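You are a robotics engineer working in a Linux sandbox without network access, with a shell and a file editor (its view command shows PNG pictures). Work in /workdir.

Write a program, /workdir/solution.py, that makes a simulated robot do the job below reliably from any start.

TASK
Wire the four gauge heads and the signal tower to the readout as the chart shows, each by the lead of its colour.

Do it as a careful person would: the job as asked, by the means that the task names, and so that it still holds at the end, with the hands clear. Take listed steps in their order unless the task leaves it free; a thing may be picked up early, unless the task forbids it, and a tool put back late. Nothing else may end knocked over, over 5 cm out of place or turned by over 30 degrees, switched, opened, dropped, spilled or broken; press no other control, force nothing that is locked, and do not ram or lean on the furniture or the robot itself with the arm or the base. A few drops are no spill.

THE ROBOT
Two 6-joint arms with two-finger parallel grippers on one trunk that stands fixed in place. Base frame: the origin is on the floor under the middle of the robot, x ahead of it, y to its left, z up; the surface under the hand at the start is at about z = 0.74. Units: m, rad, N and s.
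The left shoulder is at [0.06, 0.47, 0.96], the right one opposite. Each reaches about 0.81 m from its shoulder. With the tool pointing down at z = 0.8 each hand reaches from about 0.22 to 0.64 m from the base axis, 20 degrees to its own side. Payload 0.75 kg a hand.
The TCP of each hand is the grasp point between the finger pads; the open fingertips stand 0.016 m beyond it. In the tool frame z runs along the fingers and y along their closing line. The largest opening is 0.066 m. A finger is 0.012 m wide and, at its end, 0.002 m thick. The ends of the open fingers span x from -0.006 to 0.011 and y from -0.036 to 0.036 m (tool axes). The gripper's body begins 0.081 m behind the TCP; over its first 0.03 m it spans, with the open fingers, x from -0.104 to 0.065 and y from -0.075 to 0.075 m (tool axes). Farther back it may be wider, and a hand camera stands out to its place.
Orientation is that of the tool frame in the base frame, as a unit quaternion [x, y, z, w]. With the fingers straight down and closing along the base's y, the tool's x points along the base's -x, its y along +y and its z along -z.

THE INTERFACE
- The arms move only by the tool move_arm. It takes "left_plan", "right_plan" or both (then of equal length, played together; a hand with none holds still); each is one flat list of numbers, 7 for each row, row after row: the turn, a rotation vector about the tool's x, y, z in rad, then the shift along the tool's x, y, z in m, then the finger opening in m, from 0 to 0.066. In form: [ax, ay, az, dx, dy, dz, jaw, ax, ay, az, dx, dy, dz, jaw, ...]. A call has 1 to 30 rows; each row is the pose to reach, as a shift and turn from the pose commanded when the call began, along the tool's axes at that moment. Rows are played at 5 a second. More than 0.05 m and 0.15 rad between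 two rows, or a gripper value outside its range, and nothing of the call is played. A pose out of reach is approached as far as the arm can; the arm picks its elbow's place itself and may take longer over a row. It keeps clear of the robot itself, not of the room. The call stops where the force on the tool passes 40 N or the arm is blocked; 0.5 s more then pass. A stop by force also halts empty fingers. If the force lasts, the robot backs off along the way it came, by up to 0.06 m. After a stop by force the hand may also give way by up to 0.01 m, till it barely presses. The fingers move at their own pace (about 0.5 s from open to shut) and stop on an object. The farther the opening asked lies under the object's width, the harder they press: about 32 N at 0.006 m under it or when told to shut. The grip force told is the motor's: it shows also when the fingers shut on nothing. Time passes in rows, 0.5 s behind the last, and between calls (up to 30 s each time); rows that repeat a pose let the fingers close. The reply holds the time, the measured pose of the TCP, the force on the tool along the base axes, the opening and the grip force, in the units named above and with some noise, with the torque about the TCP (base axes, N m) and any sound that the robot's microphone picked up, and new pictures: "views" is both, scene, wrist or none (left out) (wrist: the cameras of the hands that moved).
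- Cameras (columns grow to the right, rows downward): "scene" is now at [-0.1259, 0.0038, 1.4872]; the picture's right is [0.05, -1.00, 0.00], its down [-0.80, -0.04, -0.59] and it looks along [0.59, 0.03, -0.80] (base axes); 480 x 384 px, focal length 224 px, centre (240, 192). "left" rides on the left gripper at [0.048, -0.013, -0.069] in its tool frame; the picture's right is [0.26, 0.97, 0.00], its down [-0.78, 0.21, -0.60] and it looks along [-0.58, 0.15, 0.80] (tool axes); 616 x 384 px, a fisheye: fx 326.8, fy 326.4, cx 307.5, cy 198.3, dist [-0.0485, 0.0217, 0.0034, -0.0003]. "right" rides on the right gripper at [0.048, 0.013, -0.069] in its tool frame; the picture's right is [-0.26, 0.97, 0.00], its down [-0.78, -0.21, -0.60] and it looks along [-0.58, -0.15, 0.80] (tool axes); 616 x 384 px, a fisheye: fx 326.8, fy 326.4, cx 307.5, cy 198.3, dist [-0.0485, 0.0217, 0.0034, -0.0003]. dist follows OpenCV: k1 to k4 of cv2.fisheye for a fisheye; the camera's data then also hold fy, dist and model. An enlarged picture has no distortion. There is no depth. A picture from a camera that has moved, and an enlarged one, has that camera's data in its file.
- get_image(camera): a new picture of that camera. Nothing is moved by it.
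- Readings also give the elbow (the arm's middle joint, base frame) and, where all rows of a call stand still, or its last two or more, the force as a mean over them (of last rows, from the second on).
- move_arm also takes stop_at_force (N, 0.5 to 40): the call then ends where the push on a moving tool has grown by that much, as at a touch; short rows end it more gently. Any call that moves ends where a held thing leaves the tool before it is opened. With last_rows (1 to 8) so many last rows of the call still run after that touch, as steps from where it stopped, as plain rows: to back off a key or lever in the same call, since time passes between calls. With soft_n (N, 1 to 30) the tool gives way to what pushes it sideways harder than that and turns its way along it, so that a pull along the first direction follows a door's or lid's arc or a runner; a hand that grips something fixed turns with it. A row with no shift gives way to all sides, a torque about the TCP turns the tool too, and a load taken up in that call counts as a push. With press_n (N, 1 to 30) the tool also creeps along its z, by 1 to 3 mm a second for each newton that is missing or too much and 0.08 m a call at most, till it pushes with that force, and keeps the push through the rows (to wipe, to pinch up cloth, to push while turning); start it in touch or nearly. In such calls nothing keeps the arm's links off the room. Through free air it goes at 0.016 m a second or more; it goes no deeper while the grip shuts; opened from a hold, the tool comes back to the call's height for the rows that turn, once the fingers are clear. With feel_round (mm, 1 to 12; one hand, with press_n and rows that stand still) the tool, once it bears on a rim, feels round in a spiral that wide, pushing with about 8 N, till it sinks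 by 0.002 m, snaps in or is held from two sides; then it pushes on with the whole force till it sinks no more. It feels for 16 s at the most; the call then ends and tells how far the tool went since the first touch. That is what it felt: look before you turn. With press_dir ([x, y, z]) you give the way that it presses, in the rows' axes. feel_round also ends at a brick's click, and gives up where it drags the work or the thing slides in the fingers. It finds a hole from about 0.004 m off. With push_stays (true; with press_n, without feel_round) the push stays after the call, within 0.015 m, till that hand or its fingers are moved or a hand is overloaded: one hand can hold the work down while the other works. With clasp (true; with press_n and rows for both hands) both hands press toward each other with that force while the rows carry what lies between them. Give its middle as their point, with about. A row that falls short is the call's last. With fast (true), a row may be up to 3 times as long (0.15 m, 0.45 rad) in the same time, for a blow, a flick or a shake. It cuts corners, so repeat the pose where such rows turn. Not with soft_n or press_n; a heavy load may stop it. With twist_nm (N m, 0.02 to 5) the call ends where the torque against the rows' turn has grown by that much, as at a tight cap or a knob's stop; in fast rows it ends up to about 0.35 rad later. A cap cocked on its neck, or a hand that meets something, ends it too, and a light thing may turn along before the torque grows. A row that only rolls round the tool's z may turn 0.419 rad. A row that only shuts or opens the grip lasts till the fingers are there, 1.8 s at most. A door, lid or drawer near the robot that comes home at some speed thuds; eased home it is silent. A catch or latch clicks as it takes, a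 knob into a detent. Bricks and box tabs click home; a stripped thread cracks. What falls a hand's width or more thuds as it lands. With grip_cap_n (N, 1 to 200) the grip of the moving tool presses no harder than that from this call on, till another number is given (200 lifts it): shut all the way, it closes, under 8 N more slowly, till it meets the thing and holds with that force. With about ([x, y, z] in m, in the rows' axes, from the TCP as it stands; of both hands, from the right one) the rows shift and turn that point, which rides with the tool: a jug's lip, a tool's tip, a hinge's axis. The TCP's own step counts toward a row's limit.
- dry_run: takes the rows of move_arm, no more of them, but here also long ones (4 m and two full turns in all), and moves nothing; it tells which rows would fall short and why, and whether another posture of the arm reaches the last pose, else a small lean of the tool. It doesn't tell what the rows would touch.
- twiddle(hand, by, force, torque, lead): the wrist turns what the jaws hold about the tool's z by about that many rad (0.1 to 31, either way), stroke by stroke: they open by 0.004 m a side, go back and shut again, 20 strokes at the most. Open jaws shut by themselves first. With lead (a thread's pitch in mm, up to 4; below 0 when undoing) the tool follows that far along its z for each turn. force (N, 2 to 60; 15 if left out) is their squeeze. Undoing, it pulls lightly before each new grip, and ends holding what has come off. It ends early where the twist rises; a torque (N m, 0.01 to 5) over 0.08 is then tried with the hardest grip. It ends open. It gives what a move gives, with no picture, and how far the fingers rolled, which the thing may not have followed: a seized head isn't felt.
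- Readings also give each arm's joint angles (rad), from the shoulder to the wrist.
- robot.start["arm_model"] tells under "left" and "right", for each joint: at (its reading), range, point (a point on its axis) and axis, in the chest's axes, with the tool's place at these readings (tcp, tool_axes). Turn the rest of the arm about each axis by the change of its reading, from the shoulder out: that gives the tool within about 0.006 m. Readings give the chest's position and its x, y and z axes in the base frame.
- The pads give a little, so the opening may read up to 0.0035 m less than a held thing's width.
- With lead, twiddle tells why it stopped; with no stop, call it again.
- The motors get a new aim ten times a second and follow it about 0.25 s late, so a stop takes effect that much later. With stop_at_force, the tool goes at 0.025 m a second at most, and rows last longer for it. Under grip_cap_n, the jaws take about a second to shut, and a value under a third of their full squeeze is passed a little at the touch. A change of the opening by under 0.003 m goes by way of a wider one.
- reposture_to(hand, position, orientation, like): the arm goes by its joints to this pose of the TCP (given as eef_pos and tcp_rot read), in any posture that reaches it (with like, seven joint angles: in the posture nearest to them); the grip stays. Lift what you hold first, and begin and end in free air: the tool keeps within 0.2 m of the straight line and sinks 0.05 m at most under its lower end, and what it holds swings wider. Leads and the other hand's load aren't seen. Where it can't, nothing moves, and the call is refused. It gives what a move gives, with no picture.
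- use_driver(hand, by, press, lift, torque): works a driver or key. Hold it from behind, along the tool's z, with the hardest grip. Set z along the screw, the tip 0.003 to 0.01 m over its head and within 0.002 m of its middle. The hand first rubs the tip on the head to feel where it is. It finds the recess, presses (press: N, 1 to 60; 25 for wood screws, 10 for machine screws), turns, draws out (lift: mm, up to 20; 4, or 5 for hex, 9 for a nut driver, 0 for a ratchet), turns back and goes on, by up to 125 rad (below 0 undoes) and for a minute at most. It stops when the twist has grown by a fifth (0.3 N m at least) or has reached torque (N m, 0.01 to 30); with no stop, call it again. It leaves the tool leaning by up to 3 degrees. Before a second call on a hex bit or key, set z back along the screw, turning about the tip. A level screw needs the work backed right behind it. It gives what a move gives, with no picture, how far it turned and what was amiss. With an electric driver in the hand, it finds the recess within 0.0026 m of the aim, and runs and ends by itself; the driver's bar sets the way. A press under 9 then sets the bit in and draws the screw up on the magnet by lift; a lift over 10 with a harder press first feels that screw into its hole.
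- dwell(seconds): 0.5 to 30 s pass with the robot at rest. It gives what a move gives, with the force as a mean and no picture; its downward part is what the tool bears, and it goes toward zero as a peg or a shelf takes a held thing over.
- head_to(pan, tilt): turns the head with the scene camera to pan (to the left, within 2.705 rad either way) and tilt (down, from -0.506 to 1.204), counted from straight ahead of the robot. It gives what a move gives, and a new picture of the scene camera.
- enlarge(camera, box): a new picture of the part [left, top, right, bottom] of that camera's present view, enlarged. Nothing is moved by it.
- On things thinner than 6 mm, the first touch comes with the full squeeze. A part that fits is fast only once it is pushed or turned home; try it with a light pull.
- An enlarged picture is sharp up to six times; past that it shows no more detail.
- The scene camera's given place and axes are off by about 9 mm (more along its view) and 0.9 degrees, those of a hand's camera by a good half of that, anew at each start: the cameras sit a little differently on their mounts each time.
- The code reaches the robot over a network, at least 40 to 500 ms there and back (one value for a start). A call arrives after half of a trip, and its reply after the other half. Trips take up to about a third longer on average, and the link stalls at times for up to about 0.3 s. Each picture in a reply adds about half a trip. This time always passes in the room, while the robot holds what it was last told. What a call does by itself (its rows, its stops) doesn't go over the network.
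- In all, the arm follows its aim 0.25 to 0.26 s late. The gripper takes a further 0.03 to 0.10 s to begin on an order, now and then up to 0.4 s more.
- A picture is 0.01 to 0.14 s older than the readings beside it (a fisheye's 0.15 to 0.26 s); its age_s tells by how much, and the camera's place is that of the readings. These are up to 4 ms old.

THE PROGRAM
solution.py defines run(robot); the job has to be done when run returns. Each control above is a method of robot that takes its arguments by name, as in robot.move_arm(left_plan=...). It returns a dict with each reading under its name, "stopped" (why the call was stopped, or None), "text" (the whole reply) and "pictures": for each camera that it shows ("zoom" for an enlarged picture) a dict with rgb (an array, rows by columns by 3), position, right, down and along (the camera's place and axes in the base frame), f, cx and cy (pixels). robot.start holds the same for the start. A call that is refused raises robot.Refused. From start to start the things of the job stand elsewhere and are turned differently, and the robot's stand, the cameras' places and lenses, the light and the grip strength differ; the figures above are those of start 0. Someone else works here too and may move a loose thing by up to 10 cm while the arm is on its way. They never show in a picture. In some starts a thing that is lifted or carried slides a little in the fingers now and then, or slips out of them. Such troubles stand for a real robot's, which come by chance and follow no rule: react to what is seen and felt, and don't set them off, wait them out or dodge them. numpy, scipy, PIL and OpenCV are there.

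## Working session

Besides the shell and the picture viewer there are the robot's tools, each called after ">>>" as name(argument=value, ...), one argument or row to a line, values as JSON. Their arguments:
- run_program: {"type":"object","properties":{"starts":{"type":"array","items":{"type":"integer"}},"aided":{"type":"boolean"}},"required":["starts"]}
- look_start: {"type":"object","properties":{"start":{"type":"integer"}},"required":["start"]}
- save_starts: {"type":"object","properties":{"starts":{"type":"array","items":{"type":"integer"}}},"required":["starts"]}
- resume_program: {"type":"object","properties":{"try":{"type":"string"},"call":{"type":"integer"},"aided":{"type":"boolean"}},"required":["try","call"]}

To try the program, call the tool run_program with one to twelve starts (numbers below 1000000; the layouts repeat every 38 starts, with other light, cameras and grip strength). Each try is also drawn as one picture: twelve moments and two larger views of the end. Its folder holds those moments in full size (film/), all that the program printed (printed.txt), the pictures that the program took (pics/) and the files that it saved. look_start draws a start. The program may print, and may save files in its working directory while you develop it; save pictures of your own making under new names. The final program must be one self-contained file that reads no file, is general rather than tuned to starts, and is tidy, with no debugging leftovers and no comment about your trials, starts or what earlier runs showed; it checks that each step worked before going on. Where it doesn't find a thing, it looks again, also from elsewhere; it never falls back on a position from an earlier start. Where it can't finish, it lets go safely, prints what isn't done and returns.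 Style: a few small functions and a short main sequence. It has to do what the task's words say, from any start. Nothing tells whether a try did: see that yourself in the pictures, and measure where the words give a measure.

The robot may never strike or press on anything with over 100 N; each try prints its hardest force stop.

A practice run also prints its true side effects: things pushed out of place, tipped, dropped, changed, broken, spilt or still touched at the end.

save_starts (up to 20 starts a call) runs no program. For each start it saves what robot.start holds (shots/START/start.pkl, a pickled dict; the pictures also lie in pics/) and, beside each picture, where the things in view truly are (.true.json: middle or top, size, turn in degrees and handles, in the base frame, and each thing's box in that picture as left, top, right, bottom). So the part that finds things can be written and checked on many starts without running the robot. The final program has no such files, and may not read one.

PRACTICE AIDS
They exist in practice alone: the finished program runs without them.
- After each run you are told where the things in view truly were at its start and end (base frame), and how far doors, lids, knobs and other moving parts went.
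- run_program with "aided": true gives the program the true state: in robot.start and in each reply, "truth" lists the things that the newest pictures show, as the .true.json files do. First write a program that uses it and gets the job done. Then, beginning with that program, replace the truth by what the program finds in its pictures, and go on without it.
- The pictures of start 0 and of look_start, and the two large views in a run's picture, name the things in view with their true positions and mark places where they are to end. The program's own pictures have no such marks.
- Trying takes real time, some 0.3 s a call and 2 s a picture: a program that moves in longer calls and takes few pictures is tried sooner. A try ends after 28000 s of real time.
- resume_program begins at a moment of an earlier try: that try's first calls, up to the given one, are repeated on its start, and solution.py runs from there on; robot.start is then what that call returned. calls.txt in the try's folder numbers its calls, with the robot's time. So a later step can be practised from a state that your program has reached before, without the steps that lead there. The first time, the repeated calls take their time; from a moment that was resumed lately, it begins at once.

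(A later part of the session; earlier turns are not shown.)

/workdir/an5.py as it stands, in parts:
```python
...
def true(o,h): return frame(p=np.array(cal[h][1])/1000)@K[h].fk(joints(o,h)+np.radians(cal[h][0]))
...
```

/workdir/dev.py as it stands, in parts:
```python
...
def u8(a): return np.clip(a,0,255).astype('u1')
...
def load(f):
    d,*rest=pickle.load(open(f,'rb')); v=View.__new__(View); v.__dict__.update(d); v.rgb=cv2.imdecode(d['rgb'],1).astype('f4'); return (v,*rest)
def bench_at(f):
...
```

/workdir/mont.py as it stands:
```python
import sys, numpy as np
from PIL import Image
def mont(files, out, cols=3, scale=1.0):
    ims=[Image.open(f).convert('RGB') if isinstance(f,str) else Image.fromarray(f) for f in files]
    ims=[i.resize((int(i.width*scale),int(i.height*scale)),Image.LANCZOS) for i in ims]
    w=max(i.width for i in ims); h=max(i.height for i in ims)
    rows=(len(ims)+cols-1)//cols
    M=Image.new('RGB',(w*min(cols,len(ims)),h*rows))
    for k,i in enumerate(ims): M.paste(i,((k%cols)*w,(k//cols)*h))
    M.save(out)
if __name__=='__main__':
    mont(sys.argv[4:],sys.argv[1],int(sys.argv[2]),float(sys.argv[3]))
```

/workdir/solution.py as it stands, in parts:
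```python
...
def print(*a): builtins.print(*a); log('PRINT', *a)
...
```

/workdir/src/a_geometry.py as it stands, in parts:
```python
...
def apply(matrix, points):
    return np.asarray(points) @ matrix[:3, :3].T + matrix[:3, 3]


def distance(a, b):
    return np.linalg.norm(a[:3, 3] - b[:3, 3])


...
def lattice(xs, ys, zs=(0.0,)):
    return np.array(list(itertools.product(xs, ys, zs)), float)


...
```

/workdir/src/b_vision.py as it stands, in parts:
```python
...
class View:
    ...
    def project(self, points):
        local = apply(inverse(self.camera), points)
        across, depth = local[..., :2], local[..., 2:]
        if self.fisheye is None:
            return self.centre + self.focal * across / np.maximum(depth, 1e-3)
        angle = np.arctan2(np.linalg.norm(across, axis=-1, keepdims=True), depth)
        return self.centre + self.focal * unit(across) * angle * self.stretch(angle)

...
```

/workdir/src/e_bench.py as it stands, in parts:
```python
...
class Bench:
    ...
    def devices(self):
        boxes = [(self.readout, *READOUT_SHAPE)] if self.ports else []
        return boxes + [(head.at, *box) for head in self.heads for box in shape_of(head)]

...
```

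```bash
cd /workdir && cat src/f_plan.py src/g_job.py src/i_main.py trace.py
```

```text
# ---------------------------------------------------------------- choosing what to do next

STANDOFF = 0.018
PLUG_POINTS = lattice((PIN, 0, -0.02, -0.04), (-0.006, 0.006), (-0.007,))
# The hand's poses in the plug's frame, each with what it costs: for plugging in, and for shifting.
GRIPS = [(abs(tilt - 20) / 20, pose(-back, 0, -0.0044, tilt=tilt))
         for tilt, back in ((20, 0.018), (15, 0.021), (27, 0.018), (34, 0.017))]
ANY_GRIPS = [(cost + (yaw > 0), pose(-BODY / 2, yaw=yaw) @ pose(BODY / 2) @ grip) for yaw in (0, 180)
             for cost, grip in GRIPS + [(1, pose(-0.018, 0, -0.0044))]]


@dataclass(eq=False)
class Hold:
    """How an arm holds a plug at one place; at is the plug's frame there, rolled with the hand."""
    cost: float
    arm: Arm
    grip: np.ndarray
    at: np.ndarray
    roll: float


@dataclass(eq=False)
class Move:
    """A plug goes into a socket, or first to a place on the bench from where it can."""
    plug: Plug
    pick: Hold
    place: Hold
    socket: Socket
    direct: bool = True


def best_hold(arm, grip, at, approach, rolls, boxes):
    """The best way to lean the hand round a plug's axis so that it fits there, or None."""
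    options = []
    for roll in rolls:
        hands = [at @ pose(roll=roll) @ step @ grip for step in approach]
        room = clearance(np.vstack([apply(hand, hand_points(AJAR)) for hand in hands]), boxes)
        if room > 0.001:
            options.append((3 * max(0, 1 - room / 0.012) ** 2 + (roll / max(rolls)) ** 2, roll, hands))
    for cost, roll, hands in sorted(options, key=lambda option: option[:2]):
        if all(arm.posture(hand) is not None for hand in hands):
            return Hold(cost, arm, grip, at @ pose(roll=roll), roll)
    return None


def holds(arms, grips, *where):
    for arm, (cost, grip) in itertools.product(arms, grips):
        hold = best_hold(arm, grip, *where)
        if hold:
            hold.cost += cost
            yield hold


def bench_holds(arms, grips, at, boxes):
    return holds(arms, grips, at, (pose(), pose(z=0.045)), range(-24, 25, 8), boxes)


def socket_holds(arms, at, boxes):
    approach = (pose(-0.004), pose(-PIN - STANDOFF))
    grips = GRIPS if clearance(apply(at @ approach[1], PLUG_POINTS), boxes) > 0.001 else []
    return holds(arms, grips, at, approach, range(-45, 46, 9), boxes)


def tangle(plug):
    """How much other leads lie on a plug, or where the fingers come down beside it."""
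    top = plug.top
    total = top.mean(top.clutter, plug.at, lattice(np.linspace(-0.022, -0.004, 7), (-0.016, -0.012, 0.012, 0.016)))
    for colour in set(COLOURS) - {plug.colour}:
        rear = -0.025 if colour == "black" else -0.045
        total += 2 * top.mean(top.maps[colour], plug.at, lattice(np.linspace(rear, 0.012, 20), (-0.002, 0, 0.002)))
    return total


def stopover(bench, move):
    """A free place on the bench where one hand can lay the plug for the one that plugs it in."""
    boxes, around = bench.obstacles(), lattice(np.linspace(-0.045, 0.025, 24), np.linspace(-0.025, 0.025, 17))
    anchors = [s.at @ pose(-0.05) for s in bench.sockets if s.done and s.colour == move.plug.colour]

    def cost(spot):
        turn = np.linalg.norm(turn_of(inverse(move.plug.at) @ spot))
        return (12 * (1 - bench.top.mean(bench.top.bare, spot, around)) + 0.4 * turn
                + 2 * distance(spot, move.plug.at) + 4 * abs(spot[1, 3] - move.socket.at[1, 3]))

    spots = [pose(x, y, TABLE_Z + PLUG_RADIUS, yaw) for x, y, yaw
             in lattice(np.arange(0.28, 0.5, 0.03), np.arange(-0.42, 0.43, 0.03), range(-90, 91, 30))]
    spots = [spot for spot in spots if 0.04 < distance(spot, move.plug.at) < 0.45
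             and all(distance(spot, anchor) < 0.75 * CABLE for anchor in anchors)]
    for spot in sorted(spots, key=cost):
        if clearance(apply(spot, PLUG_POINTS), boxes) > 0.05:
            ways = [best_hold(hold.arm, hold.grip, spot, (pose(), pose(0.015, 0, 0.045)), (0, -8, 8), boxes)
                    for hold in (move.pick, move.place)]
            if all(ways):
                return ways[0]
    return None


def plug_moves(bench, plug, ways):
    """(cost, move) for one plug; ways holds for each empty socket how a hand fits there."""
    picks = list(bench_holds(bench.arms, GRIPS, plug.at, bench.obstacles()))
    moves = [(pick.cost + place.cost + 4 * distance(plug.at, socket.at), Move(plug, pick, place, socket))
             for socket in bench.empty(plug.colour) for place in ways[socket] for pick in picks
             if pick.arm is place.arm and pick.grip is place.grip]
    if len(moves) < 3:
        moves += [(pick.cost + place.cost + 2.5 + 4 * distance(plug.at, socket.at), Move(plug, pick, place, socket, False))
                  for pick in bench_holds(bench.arms, ANY_GRIPS, plug.at, bench.obstacles())
                  for socket in bench.empty(plug.colour) for place in ways[socket]]
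    return moves


def repetition(move, earlier):
    """How much a move is like an earlier one that left its socket empty."""
    if move.plug.colour != earlier.plug.colour:
        return 0
    return (0.5 * (move.socket is earlier.socket) + 0.5 * (move.pick.arm is earlier.pick.arm)
            + 0.5 * (move.pick.grip is earlier.pick.grip) + (distance(move.plug.at, earlier.plug.at) < 0.01)
            + 1.5 * (not move.direct and not earlier.direct))


def choose_move(bench, in_vain):
    """The best next move, or None. Leads near the devices go first, before others cover them."""
    ways = {socket: list(socket_holds(bench.arms, socket.at, bench.obstacles()))
            for socket in bench.sockets if not socket.done}
    moves = []
    for plug in bench.plugs:
        loose = bench.loose(plug.colour)
        patience = (30 * clearance(np.array([middle_of(other.at) for other in loose]), bench.devices())
                    + 8 * min(0.1, clearance(plug.at[None, :3, 3], [PLATFORM, *bench.devices()]))
                    + 4 * len(bench.empty(plug.colour)) + 10 * tangle(plug) + 5 * sum(map(tangle, loose)))
        moves += [(patience + cost + sum(repetition(move, earlier) for earlier in in_vain), move)
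                  for cost, move in plug_moves(bench, plug, ways)]
    stuck = set()
    for _, move in sorted(moves, key=lambda option: option[0]):
        if move.direct:
            return move
        if (move.plug, move.pick.arm, move.place.arm) not in stuck:
            stuck.add((move.plug, move.pick.arm, move.place.arm))
            move.place = stopover(bench, move)
            if move.place:
                return move
    return None


# ---------------------------------------------------------------- handling a plug

CARRY_Z = SOCKET_Z + 0.025
NUDGES = ((0, 0), (0, -0.002), (0, 0.002), (0.002, 0), (-0.002, 0))


def see_held(arm, colour, held):
    """A close view of the held plug, and its pose in the hand."""
    if not 0.009 < arm.opening < 0.017:
        raise Setback(f"the fingers do not hold the {colour} plug")
    view = arm.look_at((arm.hand @ held)[:3, 3], 0.06)
    for doubt in (1, 2.5):
        spread = (0, 0.07 * doubt, 0.03, 0.003 * doubt, 0.001, 0.002 * doubt)
        at, found = fit_plug(view, colour, arm.hand @ held, spread)
        if found > 0.5 / doubt ** 0.4:
            return view, inverse(arm.hand) @ at
    raise Setback(f"the {colour} plug sits badly between the fingers")


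def pick_up(bench, move):
    """Takes the plug off the bench; returns its pose in the hand."""
    arm, colour, at = move.pick.arm, move.plug.colour, move.plug.at

    def above(height):
        return at @ pose(roll=move.pick.roll) @ pose(z=height) @ move.pick.grip

    arm.jaw = AJAR - 0.0002 * abs(move.pick.roll)
    bench.travel(arm, above(0.045))
    for height, doubt in ((0.03, 0.005), (0.018, 0.002)):
        arm.go(above(height))
        view = arm.look_at(middle_of(at), 0.085)
        at, found = fit_plug(view, colour, at, (0, 0.03, 20 * doubt, doubt, doubt, 0.002))
        if found < 0.4:
            raise Setback(f"the {colour} plug is not where it was")
        at = levelled(at)
    arm.go(above(0.009))
    arm.go(above(0), learn=False)
    arm.grip(SHUT)
    arm.go(above(0.04))
    return see_held(arm, colour, inverse(move.pick.grip))[1]


def lay_down(bench, hold):
    bench.travel(hold.arm, pose(z=0.002) @ hold.at @ hold.grip, CARRY_Z, apply(inverse(hold.grip), PLUG_POINTS))


def hand_before(move, held, gap, nudge=(0, 0)):
    """The hand's pose when the tip of the pin is that far in front of the socket."""
    return move.socket.at @ pose(-PIN - gap, *nudge, roll=move.place.roll) @ inverse(held)


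def depth_in(move, held):
    return (inverse(move.socket.at) @ move.place.arm.hand @ held)[0, 3] + PIN


def line_up(move, held):
    """Brings the pin close before the socket, by sight of both; returns the plug's pose in the hand."""
    arm, socket, seen = move.place.arm, move.socket, False
    for gap in (0.013, 0.008):
        arm.go(hand_before(move, held, gap))
        view, held = see_held(arm, socket.colour, held)
        doubt = 0.0015 if seen else 0.004
        at, found = fit_ring(view, socket.ring, socket.at, (0, 0, 0.05, doubt, doubt, 0.7 * doubt))
        if found > 0.42:
            socket.at, seen = at, True
    if not seen:
        raise Setback(f"the socket for the {socket.colour} plug is not where it was")
    if apply(inverse(held), (0.009, 0, 0))[0] > -0.001:
        raise Setback(f"the {socket.colour} plug is held too near its pin")
    return held


def push_home(move, held, nudge):
    """Pushes till the click; False if the pin is not in the hole.

    The hand yields to side forces and bears down a little, so that the device does not slide.
    """
    arm, axes, nudge = move.place.arm, move.socket.at[:3, :3], np.array(nudge, float)
    arm.go(hand_before(move, held, -0.002, nudge), learn=False)
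    idle = arm.force
    for lead in (0.005, 0.008, 0.011, 0.014, *np.arange(0.017, 0.046, 0.002)):
        arm.go(hand_before(move, held, -lead, nudge), learn=False)
        back, side, up = (arm.force - idle) @ axes
        if arm.clicked and depth_in(move, held) > PIN / 2:
            return True
        if lead > 0.007 and depth_in(move, held) < 0.003:
            return False
        if depth_in(move, held) > PIN + 0.01 or back < -26:
            break
        if lead > 0.007:
            nudge += 0.0004 * np.clip((side, up - 2), -4, 4)
    raise Setback(f"the {move.socket.colour} plug did not click")


def plug_in(bench, move, held):
    arm, socket = move.place.arm, move.socket
    bench.travel(arm, hand_before(move, held, STANDOFF), CARRY_Z, apply(held, PLUG_POINTS))
    for nudge in NUDGES:
        try:
            held = line_up(move, held)
            for gap in (0.005, 0.002):
                arm.go(hand_before(move, held, gap, nudge), tries=2)
            socket.done = push_home(move, held, nudge)
        finally:
            if not socket.done:
                arm.go(hand_before(move, held, STANDOFF), learn=False)
        if socket.done:
            socket.at[:2, 3] = (arm.hand @ held)[:2, 3]
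            return
    raise Setback(f"the {socket.colour} plug did not find its socket")


def withdraw(bench, arm):
    """Eases off, lets go and takes the hand out of the way."""
    for _ in range(3):
        with suppress(Setback):
            arm.go(arm.hand, learn=False)
            arm.grip(max(AJAR, arm.jaw))
            arm.go(arm.hand @ pose(z=0.035), learn=False)
            bench.park(arm)
            return


def carry_out(bench, move):
    arm = move.pick.arm
    try:
        held = pick_up(bench, move)
        if move.direct:
            plug_in(bench, move, held)
        else:
            lay_down(bench, move.place)
    except Setback as setback:
        print(f"Looking again: {setback}.")
        if arm.holding:
            with suppress(Setback):
                lay_down(bench, move.pick)
    withdraw(bench, arm)


# ---------------------------------------------------------------- the job

def next_move(bench, in_vain):
    """Surveys the bench and picks a move; looks for hidden plugs when their turn has come."""
    bench.survey()
    move = choose_move(bench, in_vain)
    for colour in COLOURS:
        due = not move or move.plug.colour == colour or len(bench.empty(colour)) == 1
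        if due and len(bench.loose(colour)) < len(bench.empty(colour)):
            search_plugs(bench, colour)
            move = choose_move(bench, in_vain)
    return move


def wire(bench):
    in_vain = []
    for _ in range(30):
        move = next_move(bench, in_vain)
        if not move:
            return
        carry_out(bench, move)
        if not move.socket.done:
            in_vain.append(move)


def report(bench):
    for colour in COLOURS:
        count = sum(socket.done for socket in bench.sockets if socket.colour == colour)
        if count < 2:
            print(f"Not done: the {colour} lead is plugged in at {count} of its 2 ends.")


def run(robot):
    bench = Bench(robot)
    for arm in bench.arms:
        bench.park(arm)
    read_station(bench)
    wire(bench)
    report(bench)


# ================================================================ DEV TRACE (not in the final file)
import pickle, time, traceback, builtins
np.set_printoptions(precision=1, suppress=True, linewidth=200)
_out = open('out.txt', 'w'); _S = {'n': 0, 'img': 0, 't': time.time(), 'last': {}}
def log(*a): builtins.print('[%d]' % _S['n'], *a, file=_out, flush=True)
def print(*a): builtins.print(*a); log('PRINT', *a)
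def P(m):
    y, r, t = Rotation.from_matrix(m[:3, :3]).as_euler('ZXY', degrees=True)
    return '(%.1f %.1f %.1f y%.1f r%.1f t%.1f)' % (*m[:3, 3] * 1e3, y, r, -t)
def save(name, rgb):
    _S['img'] += 1; f = 'v%03d_%s.jpg' % (_S['img'], name)
    cv2.imwrite(f, np.clip(rgb, 0, 255).astype('u1')[..., ::-1], [cv2.IMWRITE_JPEG_QUALITY, 92]); return f
def dump(f, view, *rest):
    d = dict(view.__dict__); d['rgb'] = cv2.imencode('.jpg', np.clip(view.rgb, 0, 255).astype('u1'), [cv2.IMWRITE_JPEG_QUALITY, 97, cv2.IMWRITE_JPEG_SAMPLING_FACTOR, cv2.IMWRITE_JPEG_SAMPLING_FACTOR_444])[1]
    pickle.dump((d, *rest), open(f[:-4] + '.pkl', 'wb'))
def overlay(view, at, pts):
    im = np.clip(view.rgb, 0, 255).astype('u1').copy()
    for p in np.clip(view.project(apply(at, pts)), -1e4, 1e4): cv2.circle(im, tuple(int(x * 8) for x in p), 9, (255, 0, 255), -1, cv2.LINE_AA, 3)
    return im
def wrap(owner, name):
    def deco(f):
        old = owner[name] if isinstance(owner, dict) else getattr(owner, name)
        new = lambda *a, **k: f(old, *a, **k)
        owner.__setitem__(name, new) if isinstance(owner, dict) else setattr(owner, name, new)
    return deco
G = globals()
class Proxy:
    def __init__(s, r): s.r = r; s.start = r.start; s.Refused = r.Refused
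    def __getattr__(s, n):
        def call(**k):
            try: o = getattr(s.r, n)(**k)
            except s.r.Refused as e: log('REFUSED', n, e); raise
            _S['n'] += 1; _S['last'].update(o)
            extra = [l for l in o.get('text', '').split('\n') if l and not l.startswith(('left_', 'right_', 'left joints', 'right joints', 'chest', 'head pan', 'time'))]
            if extra and n not in ('enlarge', 'get_image', 'reposture_to', 'head_to') or 'heard' in o.get('text', ''): log('TEXT', n, extra)
            return o
        return call
@wrap(G, 'fit_plug')
def _(old, view, colour, guess, spread):
    at, f = old(view, colour, guess, spread)
    if view.rgb.shape[1] < 700 and view.fisheye is None:
        n = save(colour, overlay(view, at, circles((0, PLUG_RADIUS), (-BODY, PLUG_RADIUS), (PIN, .004), (-BODY - BOOT, .0032))[::3])); dump(n, view, colour, guess, spread, at, _S['arm'].hand)
        log('  plug', n, P(at), 'd', P(inverse(guess) @ at), 'f %.2f' % f, 'hand in plug', P(inverse(at) @ _S['arm'].hand))
    return at, f
@wrap(G, 'fit_ring')
def _(old, view, ring, guess, spread):
    at, f = old(view, ring, guess, spread)
    if view.rgb.shape[1] < 700 and view.fisheye is None and spread[5]:
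        n = save('ring', overlay(view, at, circles(*[(0, r) for r, _ in ring])[::3])); dump(n, view, len(ring), guess, spread, at, _S['arm'].hand)
        log('  ring%d' % len(ring), n, P(at), 'd', P(inverse(guess) @ at), 'f %.2f' % f)
    return at, f
@wrap(Arm, 'follow')
def _(old, arm, path, learn=True):
    _S['arm'] = arm; old(arm, path, learn)
    log('    go', arm.side[0], len(path), P(path[-1]), 'err', (arm.hand - path[-1])[:3, 3] * 1e3, 'F', _S['last'][arm.side + '_force'], arm.opening)
@wrap(Bench, 'photograph')
def _(old, b, *a):
    v = old(b, *a); _S['view'] = v; _S['bench'] = b; return v
def state(b): return {'sockets': [(s.at.copy(), len(s.ring), s.word, s.tower, s.colour, s.done) for s in b.sockets], 'errors': [a.errors for a in b.arms], 'mounts': [a.mount for a in b.arms], 'cam': b.camera_error}
@wrap(G, 'read_station')
def _(old, b):
    try: old(b)
    finally: dump(save('station', _S['view'].rgb), _S['view'], state(b))
    log('SOCKETS', [(s.colour, s.tower, P(s.at)) for s in sorted(b.sockets, key=lambda s: -s.at[1, 3])])
    log('CAL cam', np.degrees(b.camera_error[:3]), b.camera_error[3:] * 1e3, *[(np.degrees(a.errors[:6]), a.errors[6:9] * 1e3, np.degrees(a.errors[9:]), a.mount[:3, 3] * 1e3) for a in b.arms])
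@wrap(G, 'adjust')
def _(old, b, sightings):
    old(b, sightings)
    log('  adjust', ' '.join('%d:%.2f' % (len(m), np.degrees(max(np.linalg.norm(unit(apply(inverse(a.camera_at(q)), s.at[:3, 3])) - r) for r, s in m))) for a, q, m in sightings))
@wrap(Bench, 'survey')
def _(old, b):
    old(b); v = _S['view']; im = np.clip(v.rgb, 0, 255).astype('u1').copy()
    for p in b.plugs: cv2.arrowedLine(im, *[tuple(map(int, x)) for x in v.project(apply(p.at, [(-BODY, 0, 0), (PIN, 0, 0)]))], (255, 0, 255), 1, cv2.LINE_AA)
    for s in b.sockets: cv2.line(im, *[tuple(map(int, x)) for x in v.project(apply(s.at, [(-.04, 0, 0), (0, 0, 0)]))], (0, 255, 255) if s.done else (255, 128, 0), 1, cv2.LINE_AA)
    n = save('survey', im); dump(n, v, state(b)); log('SURVEY', n, 'done', sum(s.done for s in b.sockets), 'plugs', len(b.plugs), 't %.0f' % (time.time() - _S['t']))
@wrap(G, 'find_sockets')
def _(old, view):
    r = old(view)
    if view.rgb.shape[1] < 700: n = save('search', view.rgb); dump(n, view); log('  search', n, [(len(s.ring), s.tower, P(s.at)) for s in r])
    return r
@wrap(G, 'assign_colours')
def _(old, b, chart):
    log('CHART', list(chart)); old(b, chart)
@wrap(G, 'carry_out')
def _(old, b, m):
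    log('MOVE', m.pick.arm.side, m.plug.colour, P(m.pick.at), 'grip', P(m.pick.grip), 'direct' if m.direct else 'SHIFT', P(m.place.at), 'costs %.1f %.1f tangle %.2f' % (m.pick.cost, m.place.cost, tangle(m.plug))); return old(b, m)
@wrap(G, 'push_home')
def _(old, m, held, nudge):
    arm, socket = m.place.arm, m.socket; log('  before', P(inverse(socket.at) @ arm.hand @ held))
    try: return old(m, held, nudge)
    finally: log('  HOME', socket.colour, len(socket.ring), arm.side, P(inverse(socket.at) @ arm.hand @ held), arm.clicked, _S['last'][arm.side + '_force'])
@wrap(G, 'run')
def _(old, robot):
    pickle.dump(robot.start, open('start.pkl', 'wb'))
    try: old(Proxy(robot))
    except Exception as e: print('CRASH', repr(e)); log(traceback.format_exc())
    log('END t %.0f' % (time.time() - _S['t']), _S['last'].get('time_s'))
```

```bash
cd /workdir && ls runs | tr '\n' ' '; echo; ls runs/015_start4 | head -30; ls runs/015_start4/film | head; cat dev.py; cat sv.py; cat seg.sh; cat mock.py; nproc; free -g
```

```text
002_start1 003_start0 004_start0 005_start0 005_start3 006_start0 006_start5 007_start0 008_start0 009_start0 010_start0 011_start1 011_start11 011_start2 011_start4 011_start5 011_start6 011_start8 011_start9 012_start0 013_start2 013_start4 013_start5 013_start6 014_start2 014_start4 014_start6 015_start1 015_start2 015_start3 015_start4 015_start5 015_start6 016_start4 016_start5 018_start10 018_start11 018_start12 018_start13 018_start14 018_start15 018_start16 018_start6 018_start7 018_start8 018_start9 019_start17 019_start18 019_start19 019_start20 019_start21 019_start22 019_start23 019_start24 019_start25 019_start26 019_start27 
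calls.txt
film
film.png
out.txt
pics
printed.txt
solution.py
start.pkl
v001_station.jpg
v001_station.pkl
v002_survey.jpg
v002_survey.pkl
v003_black.jpg
v003_black.pkl
v004_black.jpg
v004_black.pkl
v005_black.jpg
v005_black.pkl
v006_black.jpg
v006_black.pkl
v007_ring.jpg
v007_ring.pkl
v008_black.jpg
v008_black.pkl
v009_ring.jpg
v009_ring.pkl
v010_survey.jpg
v010_survey.pkl
v011_red.jpg
v011_red.pkl
00_0s.png
01_25s.png
02_60s.png
03_99s.png
04_137s.png
05_188s.png
06_251s.png
07_329s.png
08_411s.png
09_476s.png
import glob, pickle, time, sys
exec(''.join(open(f).read() for f in sorted(glob.glob('/workdir/src/*.py'))))
from mont import mont
np.set_printoptions(precision=3,suppress=True,linewidth=170)
def u8(a): return np.clip(a,0,255).astype('u1')
def g3(a): return np.dstack([u8(a*255)]*3)
def load(f):
    d,*rest=pickle.load(open(f,'rb')); v=View.__new__(View); v.__dict__.update(d); v.rgb=cv2.imdecode(d['rgb'],1).astype('f4'); return (v,*rest)
def bench_at(f):
    import os
    v,st=load(f)
    class R:
        start=pickle.load(open(os.path.dirname(f)+'/start.pkl','rb'))
        def head_to(s,**k): return s.start
    b=Bench(R()); b.photograph=lambda *a: v
    S=sorted([Socket(x[0],(PORT_RING,HEAD_RING)[x[1]-1],x[2],x[-2]=='black' and x[1]==2,*x[-2:]) for x in st['sockets']],key=lambda s:-s.at[1,3])
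    b.ports=[s for s in S if s.ring is PORT_RING]; b.heads=[s for s in S if s.ring is HEAD_RING]; b.align_ports(b.ports)
    for a,e,m in zip(b.arms,st['errors'],st['mounts']): a.errors,a.mount=e,m
    return b,v
def P(m):
    y, r, t = Rotation.from_matrix(m[:3, :3]).as_euler('ZXY', degrees=True)
    return '(%.0f %.0f %.0f y%.0f r%.0f t%.0f)' % (*m[:3, 3] * 1e3, y, r, -t)
def M(m): return m and ' '.join([m.pick.arm.side,m.plug.colour,P(m.pick.at),P(m.pick.grip),'direct' if m.direct else 'SHIFT',P(m.place.at)])
import cv2,numpy as np,sys,glob
ims=[]
for a in sys.argv[1:]:
    d,n=a.split(':'); i=cv2.imread(glob.glob('runs/%s/v%03d_*.jpg'%(d.replace('_','_start'),int(n)))[0]); i=i[-720:-20,200:-200]; i=cv2.resize(i,(860,396),interpolation=cv2.INTER_AREA)
    cv2.putText(i,a,(5,390),0,0.6,(255,255,255),2); ims.append(i)
if len(ims)%2: ims.append(ims[0]*0)
cv2.imwrite('tmp/m.png',np.vstack([np.hstack(ims[k:k+2]) for k in range(0,len(ims),2)]))
#!/bin/bash
awk -F'[][]' -v a=$2 -v b=$3 '$2>=a && $2<=b' $1/out.txt | grep -v "TEXT move_arm \['stops so far[^']*'\]$" | sed -E 's/ +/ /g; s/\[ /[/g; s/ hand in plug/ hip/' | cut -c1-${4:-170}
# smoke test: runs solution.py against a perfect kinematic robot with canned vision
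import sys,os,pickle,numpy as np,cv2
d=os.path.abspath(sys.argv[1]); os.makedirs('/workdir/tmp/mock',exist_ok=True); os.chdir('/workdir/tmp/mock'); os.system('rm -f v*')
src=open('/workdir/solution.py').read(); main,_,tr=src.partition('# ================================================================ DEV'); exec(main)
dd,st=pickle.load(open([d+'/'+f for f in sorted(os.listdir(d)) if f.endswith('station.pkl')][0],'rb')); V=View.__new__(View); V.__dict__.update(dd); V.rgb=cv2.imdecode(dd['rgb'],1).astype('f4')
class R:
    Refused=KeyError; start=pickle.load(open(d+'/start.pkl','rb')); n=0; rows=0
    def __init__(s): s.k={h:Arm(s,h) for h in ('left','right')}; s.o=dict(s.start)
    def head_to(s,**k): return s.o
    def dwell(s,**k): return s.o
    def get_image(s,**k): return s.o
    def enlarge(s,camera,box): return {'text':'','pictures':{'zoom':s.start['pictures'][camera]}}
    def move_arm(s,**k):
        h=[n for n in k if n.endswith('plan')][0][:-5]; a=s.k[h]; rows=np.array(k[h+'_plan']).reshape(-1,7); prev=np.eye(4); assert len(rows)<=30; R.n+=1; R.rows+=len(rows)
        for r in rows:
            D=frame(r[:3],r[3:6]); assert distance(D,prev)<=.05 and np.linalg.norm(turn_of(inverse(prev)@D))<=.15; prev=D; a.angles=a.unchain(a.aim@D,a.angles)
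        a.aim=a.aim@D; s.o={**s.o,h+'_eef_pos':a.aim[:3,3],h+'_tcp_rot':Rotation.from_matrix(a.aim[:3,:3]).as_quat(),h+'_joint angles':np.insert(a.angles,2,0),h+'_opening':max(r[6],.0134),'text':'heard: snap'}; return s.o
Bench.photograph=lambda *a: V
def calibrate(b):
    b.camera_error=np.r_[turn_of(inverse(given_pose(b.overview))@V.camera),(inverse(given_pose(b.overview))@V.camera)[:3,3]]
    for a in b.arms: a.lags*=0
fit_plug=lambda v,c,g,s:(g,1); _fr=fit_ring; fit_ring=lambda v,r,g,s:_fr(v,r,g,s) if v is V else (g,1)
_sv=Bench.survey
def sv(b):
    done=[s.done for s in b.sockets]; _sv(b)
    for s,x in zip(b.sockets,done): s.done=x
    b.plugs=[p for c in COLOURS for p in b.loose(c)[:len(b.empty(c))]]
    if R.n>int(sys.argv[2]): b.plugs=[]
Bench.survey=sv
exec('#'+tr); run(R()); print(R.n,R.rows)
2
               total        used        free      shared  buff/cache   available
Mem:               3           0           3           0           0           3
Swap:              0           0           0
```

View /workdir/start0/pics/000_scene.png

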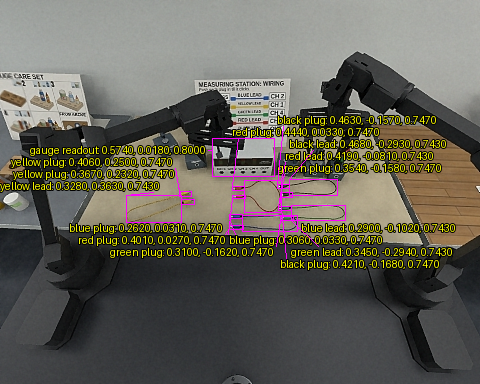

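```bash
cd /workdir && ls runs/018_start10 runs/019_start19 runs/018_start8; python3 - <<'E'
import cv2,glob,numpy as np
ims=[]
for s in (3,8,10,11,14,15,16,18,19,20,21,22,26):
    f=sorted(glob.glob('runs/01[589]_start%d/v*_station.jpg'%s))[-1]; i=cv2.imread(f); h,w=i.shape[:2]
    c=i[h-800:h-200, w//2-50:w//2+650]; c=cv2.resize(c,(420,360),interpolation=cv2.INTER_AREA); cv2.putText(c,str(s),(5,350),0,0.8,(255,255,255),2); ims.append(c)
while len(ims)%4: ims.append(ims[0]*0)
cv2.imwrite('tmp/m.png',np.vstack([np.hstack(ims[k:k+4]) for k in range(0,len(ims),4)]))
E
```

```text
runs/018_start10:
calls.txt
film
film.png
out.txt
pics
printed.txt
solution.py
start.pkl
v001_search.jpg
v001_search.pkl
v002_station.jpg
v002_station.pkl
v003_survey.jpg
v003_survey.pkl

runs/018_start8:
calls.txt
film
film.png
out.txt
pics
printed.txt
solution.py
start.pkl
v001_station.jpg
v001_station.pkl
v002_survey.jpg
v002_survey.pkl

runs/019_start19:
calls.txt
film
film.png
out.txt
pics
printed.txt
solution.py
start.pkl
v001_station.jpg
v001_station.pkl
```

View /workdir/tmp/m.png

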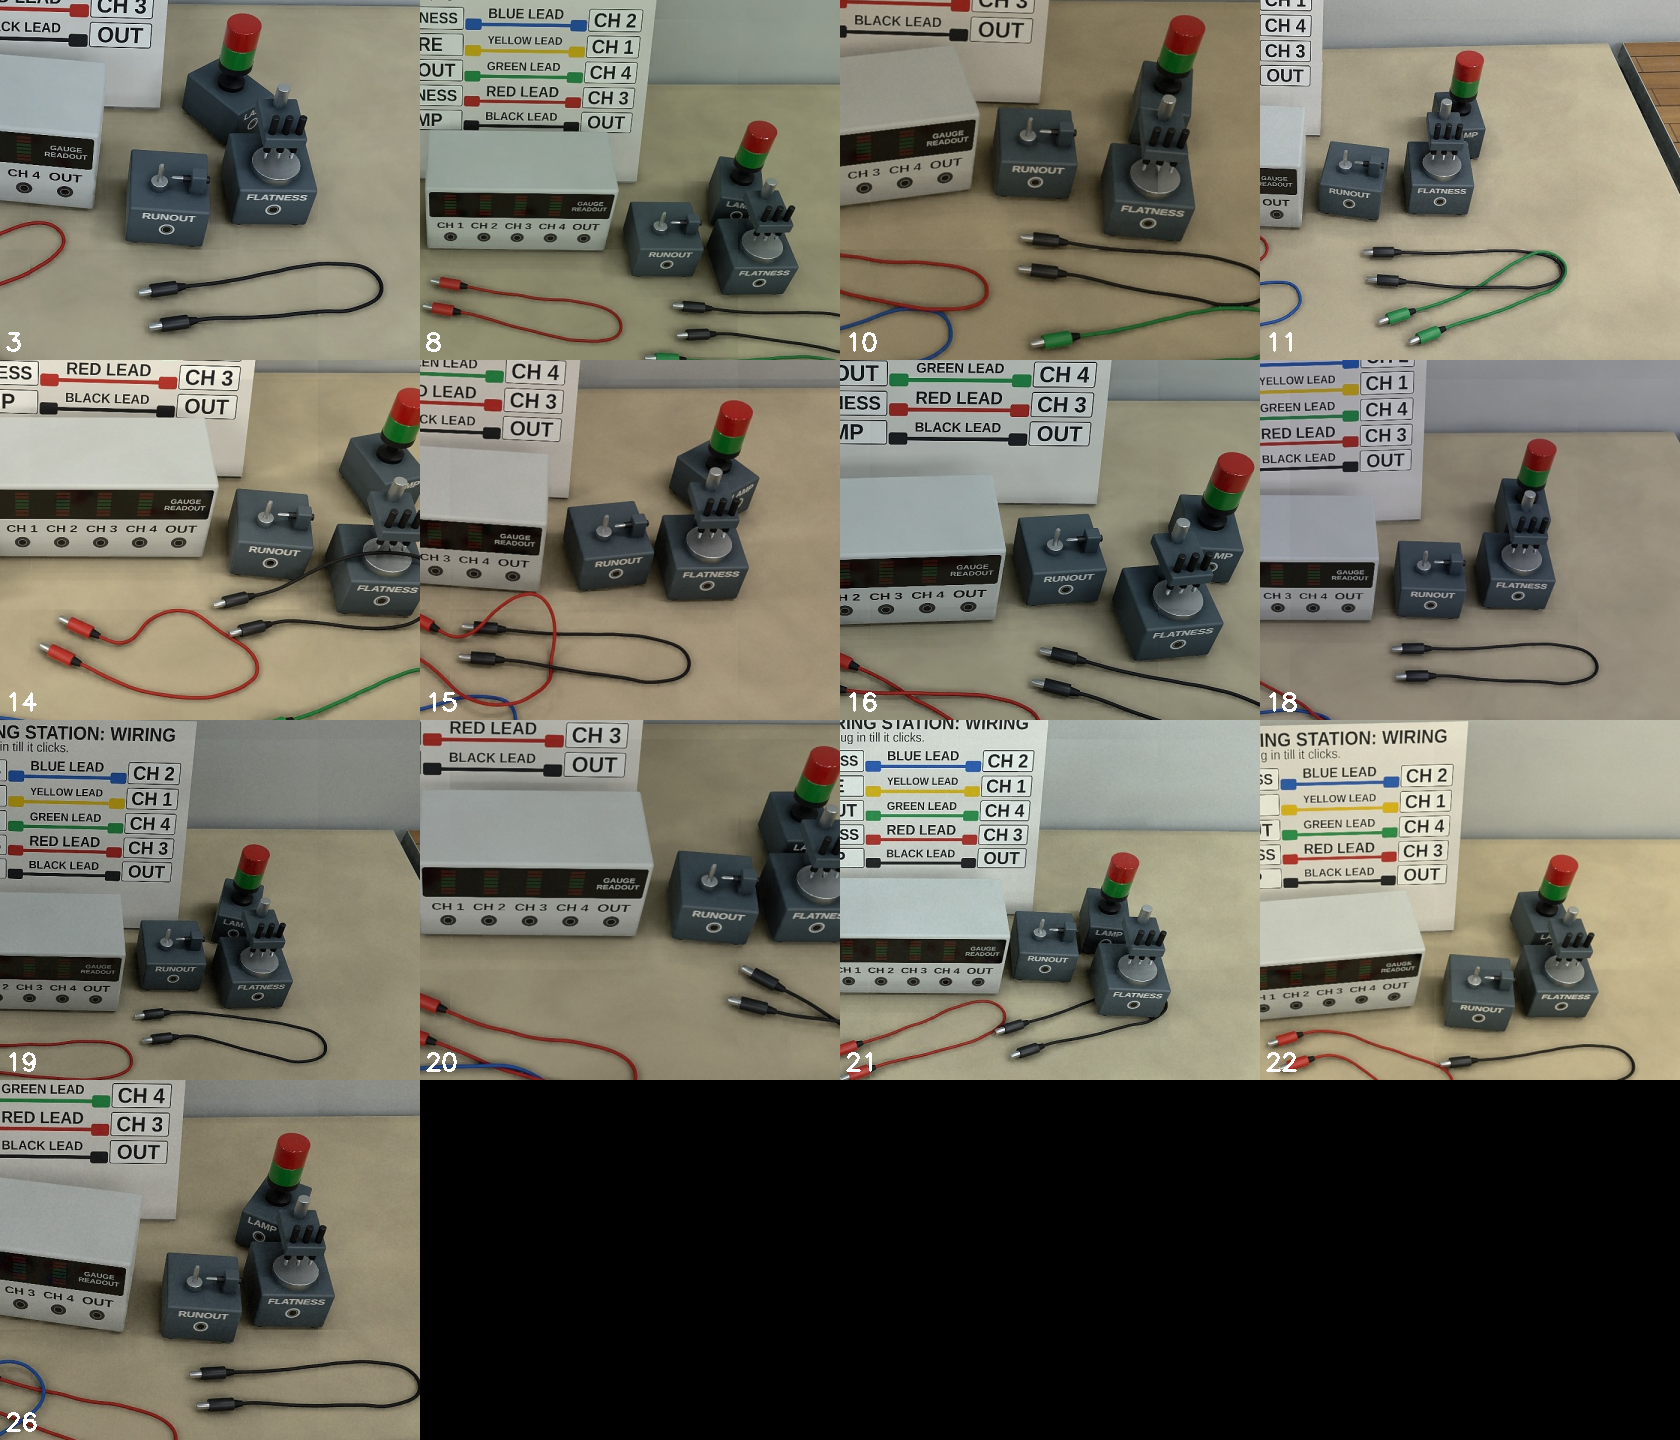

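```bash
cd /workdir && grep -n "def push_home" -A42 runs/013_start2/solution.py | head -80; grep -n "def follow" -A22 runs/013_start2/solution.py; ls shots | head -30 | tr '\n' ' '; python3 -c "
import json,glob
d=json.load(open(glob.glob('shots/3/pics/*scene.true.json')[0]))
for t in (d if isinstance(d,list) else d.get('things',d)): print(str(t)[:260])" | head -24
```

```text
1008:def push_home(arm, socket, held):
1009-    """Pushes harder and harder till the plug clicks."""
1010-    for force in (7, 9, 11, 12, 13, 14, 15, 16, 17, 18, 20, 22, 24, 26):
1011-        arm.push(frame(turn_of(socket.at), (arm.hand @ held)[:3, 3]), force)
1012-        if arm.clicked:
1013-            return
1014-        if (inverse(socket.at) @ arm.hand @ held)[0, 3] > 0.008:
1015-            break
1016-    raise Setback(f"the {socket.colour} plug did not click")
1017-
1018-
1019-def plug_in(bench, move, held):
1020-    arm, socket = move.arm, move.socket
1021-    before = socket.at @ pose(-PIN - STANDOFF, roll=move.place_roll)
1022-    bench.travel(arm, before @ inverse(held), CARRY_Z, apply(held, PLUG_POINTS))
1023-    for nudge in NUDGES:
1024-        held = line_up(move, held)
1025-        for gap in (0.005, 0.002, -0.002, -0.005, -0.008):
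1026-            aim = socket.at @ pose(-PIN - gap, *nudge, roll=move.place_roll) @ inverse(held)
1027-            arm.go(aim, tries=2 if gap > 0 else 1, learn=gap > 0)
1028-        if (inverse(socket.at) @ arm.hand @ held)[0, 3] > 0.0035 - PIN:
1029-            push_home(arm, socket, held)
1030-            socket.at[:3, 3], socket.done = (arm.hand @ held)[:3, 3], True
1031-            return
1032-        arm.go(before @ inverse(held), learn=False)
1033-    raise Setback(f"the {socket.colour} plug did not find its socket")
1034-
1035-
1036-def let_go(arm):
1037-    arm.push(arm.hand, 0)
1038-    arm.grip(AJAR)
1039-    arm.go(arm.hand @ pose(z=0.035), learn=False)
1040-
1041-
1042-def put_down(bench, move):
1043-    """Lays a held plug back where it came from."""
1044-    arm = move.arm
1045-    arm.go(frame(place=-0.025 * levelled(arm.hand)[:3, 0]) @ arm.hand, learn=False)
1046-    bench.travel(arm, move.plug.at @ pose(z=0.003, roll=move.pick_roll) @ move.grip, CARRY_Z)
1047-
1048-
1049-def carry_out(bench, move):
1050-    try:
587:    def follow(self, path, learn=True):
588-        """Moves the hand along poses, leading each joint by as much as it is found to trail."""
589-        postures = [self.angles]
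590-        for hand in path:
591-            postures.append(self.angles_for(hand, postures[-1]))
592-        forth = np.clip((postures[-1] - postures[-2]) / 0.003 + 0.5, 0, 1)
593-        self.send(np.array(postures[1:]) + self.lags[0] * (1 - forth) + self.lags[1] * forth)
594-        if learn:
595-            gain = np.array([0.5, 0.8, 0.6, 0.3, 0.3, 0.3]) * np.where([forth < 0.25, forth > 0.75], 1, 0.3)
596-            self.lags = np.sort(np.clip(self.lags + gain * (postures[-1] - self.angles), -0.04, 0.04), 0)
597-
598-    def go(self, hand, tries=1, learn=True):
599-        for _ in range(tries):
600-            self.follow(between(self.hand, hand, 0.02), learn)
601-            if distance(self.hand, hand) < 0.0014:
602-                break
603-
604-    def push(self, at, force):
605-        """Pushes along the x axis of a frame with that many newtons, and gives way to all else."""
606-        tool, jacobian = self.chain(self.angles + self.errors[:6])
607-        wrench = force * np.r_[np.cross(at[:3, 3] - tool[:3, 3] - self.errors[6:9], at[:3, 0]), at[:3, 0]]
608-        rates = np.linalg.lstsq(jacobian, np.r_[0, 0, 0, at[:3, 0] * np.sign(force)], rcond=0.01)[0]
609-        lag = self.lags.mean(0) + np.clip(rates, -1, 1) * np.ptp(self.lags, axis=0) / 2
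0 1 10 11 12 13 14 15 16 17 18 19 2 20 21 22 23 24 25 26 27 3 4 5 6 7 8 9 {'name': 'blue lead', 'centre': [0.266, -0.032, 0.743], 'corners': [[0.338, 0.055, 0.747], [0.3, 0.076, 0.747], [0.205, -0.1, 0.74], [0.236, -0.121, 0.742]], 'top_z': 0.747, 'box': [227, 189, 284, 221]}
{'name': 'blue plug', 'centre': [0.311, 0.097, 0.747], 'size': [0.015, 0.015, 0.051], 'yaw': -29.0, 'tilt': 90, 'foot_top_z': [0.739, 0.756], 'box': [215, 191, 227, 199]}
{'name': 'blue plug', 'centre': [0.35, 0.075, 0.747], 'size': [0.015, 0.015, 0.051], 'yaw': -28.0, 'tilt': 90, 'foot_top_z': [0.739, 0.756], 'box': [222, 182, 234, 190]}
{'name': 'yellow lead', 'centre': [0.443, 0.411, 0.743], 'corners': [[0.467, 0.504, 0.742], [0.425, 0.503, 0.742], [0.415, 0.301, 0.747], [0.458, 0.298, 0.747]], 'top_z': 0.747, 'box': [118, 155, 172, 169]}
{'name': 'yellow plug', 'centre': [0.413, 0.277, 0.747], 'size': [0.015, 0.015, 0.051], 'yaw': 2.0, 'tilt': 90, 'foot_top_z': [0.74, 0.755], 'box': [169, 167, 183, 172]}
{'name': 'yellow plug', 'centre': [0.457, 0.275, 0.747], 'size': [0.015, 0.015, 0.051], 'yaw': 174.0, 'tilt': 90, 'foot_top_z': [0.74, 0.755], 'box': [172, 158, 186, 163]}
{'name': 'green lead', 'centre': [0.298, -0.302, 0.743], 'corners': [[0.325, -0.392, 0.742], [0.31, -0.189, 0.747], [0.266, -0.194, 0.747], [0.286, -0.394, 0.742]], 'top_z': 0.747, 'box': [303, 196, 364, 213]}
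{'name': 'green plug', 'centre': [0.264, -0.17, 0.747], 'size': [0.015, 0.015, 0.051], 'yaw': -180.0, 'tilt': 90, 'foot_top_z': [0.74, 0.755], 'box': [290, 208, 305, 213]}
{'name': 'green plug', 'centre': [0.307, -0.166, 0.747], 'size': [0.015, 0.015, 0.051], 'yaw': 11.0, 'tilt': 90, 'foot_top_z': [0.74, 0.755], 'box': [288, 197, 303, 201]}
{'name': 'red lead', 'centre': [0.453, 0.063, 0.743], 'corners': [[0.515, -0.005, 0.742], [0.417, 0.17, 0.747], [0.379, 0.148, 0.747], [0.483, -0.025, 0.742]], 'top_z': 0.747, 'box': [205, 152, 257, 178]}
{'name': 'red plug', 'centre': [0.367, 0.169, 0.747], 'size': [0.015, 0.015, 0.051], 'yaw': -156.0, 'tilt': 90, 'foot_top_z': [0.74, 0.755], 'box': [196, 177, 210, 184]}
{'name': 'red plug', 'centre': [0.406, 0.19, 0.747], 'size': [0.015, 0.015, 0.051], 'yaw': -158.0, 'tilt': 90, 'foot_top_z': [0.74, 0.755], 'box': [192, 169, 205, 175]}
{'name': 'black lead', 'centre': [0.423, -0.264, 0.743], 'corners': [[0.457, -0.351, 0.742], [0.425, -0.151, 0.747], [0.382, -0.159, 0.747], [0.419, -0.357, 0.742]], 'top_z': 0.747, 'box': [290, 167, 346, 182]}
{'name': 'black plug', 'centre': [0.378, -0.136, 0.747], 'size': [0.015, 0.015, 0.051], 'yaw': -175.0, 'tilt': 90, 'foot_top_z': [0.74, 0.755], 'box': [279, 180, 293, 185]}
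{'name': 'black plug', 'centre': [0.421, -0.128, 0.747], 'size': [0.015, 0.015, 0.051], 'yaw': 16.0, 'tilt': 90, 'foot_top_z': [0.74, 0.755], 'box': [277, 170, 290, 175]}
{'name': 'runout head', 'centre': [0.53, -0.139, 0.787], 'size': [0.085, 0.09, 0.094], 'yaw': -94.0, 'tilt': 0, 'foot_top_z': [0.74, 0.834], 'box': [274, 133, 299, 161]}
```

```bash
cd /workdir && python3 - <<'E'
import cv2,glob,numpy as np
ims=[]
for s in (10,11,16,18,20,21,22,26,14):
    fs=sorted(glob.glob('runs/01[589]_start%d/v*_search.jpg'%s))
    if not fs: continue
    i=cv2.imread(fs[-1]); c=cv2.resize(i,(420,420),interpolation=cv2.INTER_AREA); cv2.putText(c,str(s)+' '+str(len(fs)),(5,410),0,0.8,(255,255,255),2); ims.append(c)
while len(ims)%4: ims.append(ims[0]*0)
cv2.imwrite('tmp/m.png',np.vstack([np.hstack(ims[k:k+4]) for k in range(0,len(ims),4)]))
E
```

```text
(no output)
```

View /workdir/tmp/m.png

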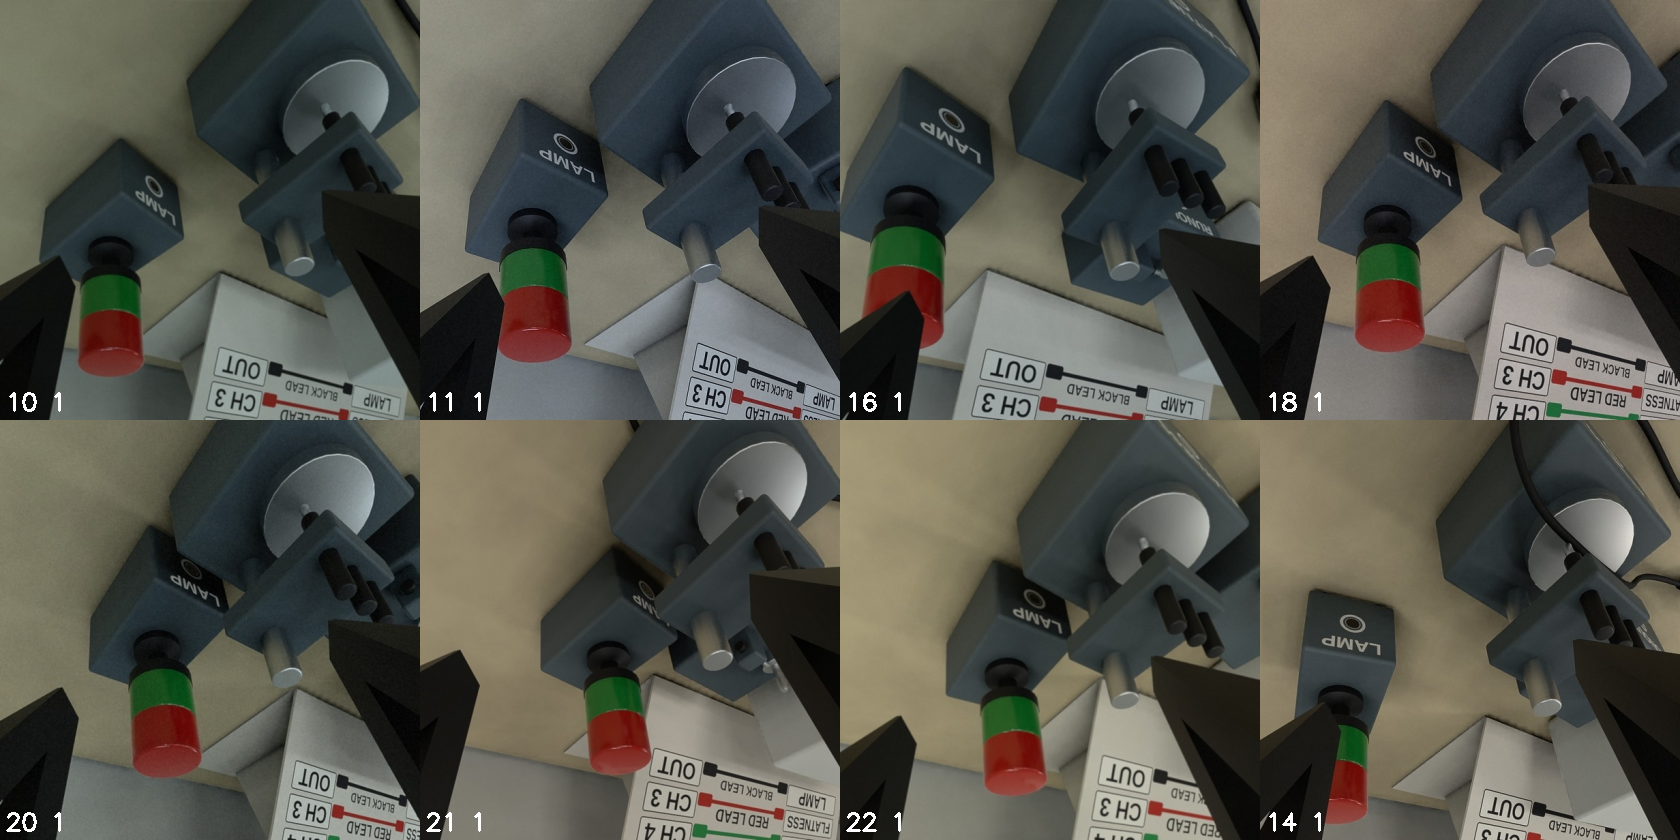

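```bash
cd /workdir && python3 - <<'E'
import json,glob
seen={}
for f in glob.glob('shots/*/pics/*.true.json'):
    d=json.load(open(f))
    for t in (d if isinstance(d,list) else d.get('things',d)):
        if 'size' in t and 'plug' not in t['name']: seen.setdefault(t['name'],set()).add(tuple(t['size']))
for k,v in seen.items():
    if any(w in k for w in ('head','tower','readout','chart')): print(k,v)
print(list(seen))
for s in (3,8,10,11,18,19,20,21,22,26):
    o={}
    for f in glob.glob('shots/%d/pics/*.true.json'%s):
        d=json.load(open(f))
        for t in (d if isinstance(d,list) else d.get('things',d)):
            if any(w in t['name'] for w in ('flat','tower')): o[t['name']]=(t['centre'][:2],t['yaw']+90)
    print(s,o)
E
cat > t9.py <<'E'
from dev import *
def draw(im,v,at,lo,hi,col):
    c=lattice(*zip(lo,hi)); p=v.project(apply(at,c))
    for i in range(8):
        for j in range(i):
            if (c[i]!=c[j]).sum()==1: cv2.line(im,tuple(int(x*8) for x in p[i]),tuple(int(x*8) for x in p[j]),col,1,cv2.LINE_AA,3)
ims=[]
for s in (11,16):
    b,_=bench_at(glob.glob('runs/018_start%d/v*_station.pkl'%s)[0]); v,=load(glob.glob('runs/018_start%d/v*_search.pkl'%s)[-1]); im=u8(v.rgb*1.4).copy()
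    for at,lo,hi in b.devices():
        if distance(at,b.heads[-1].at)<.135: draw(im,v,at,lo,hi,(255,255,0))
    ims.append(cv2.resize(im,(800,800)))
cv2.imwrite('tmp/m.png',np.hstack(ims)[...,::-1])
E
python3 t9.py
```

```text
runout head {(0.085, 0.09, 0.094)}
bore head {(0.09, 0.09, 0.115)}
gauge readout {(0.25, 0.12, 0.12)}
flatness head {(0.085, 0.09, 0.14)}
['runout head', 'bore head', 'gauge readout', 'flatness head']
3 {}
8 {}
10 {}
11 {}
18 {}
19 {'flatness head': ([0.546, -0.309], 2.0)}
20 {'flatness head': ([0.56, -0.405], 0.0)}
21 {}
22 {}
26 {}
```

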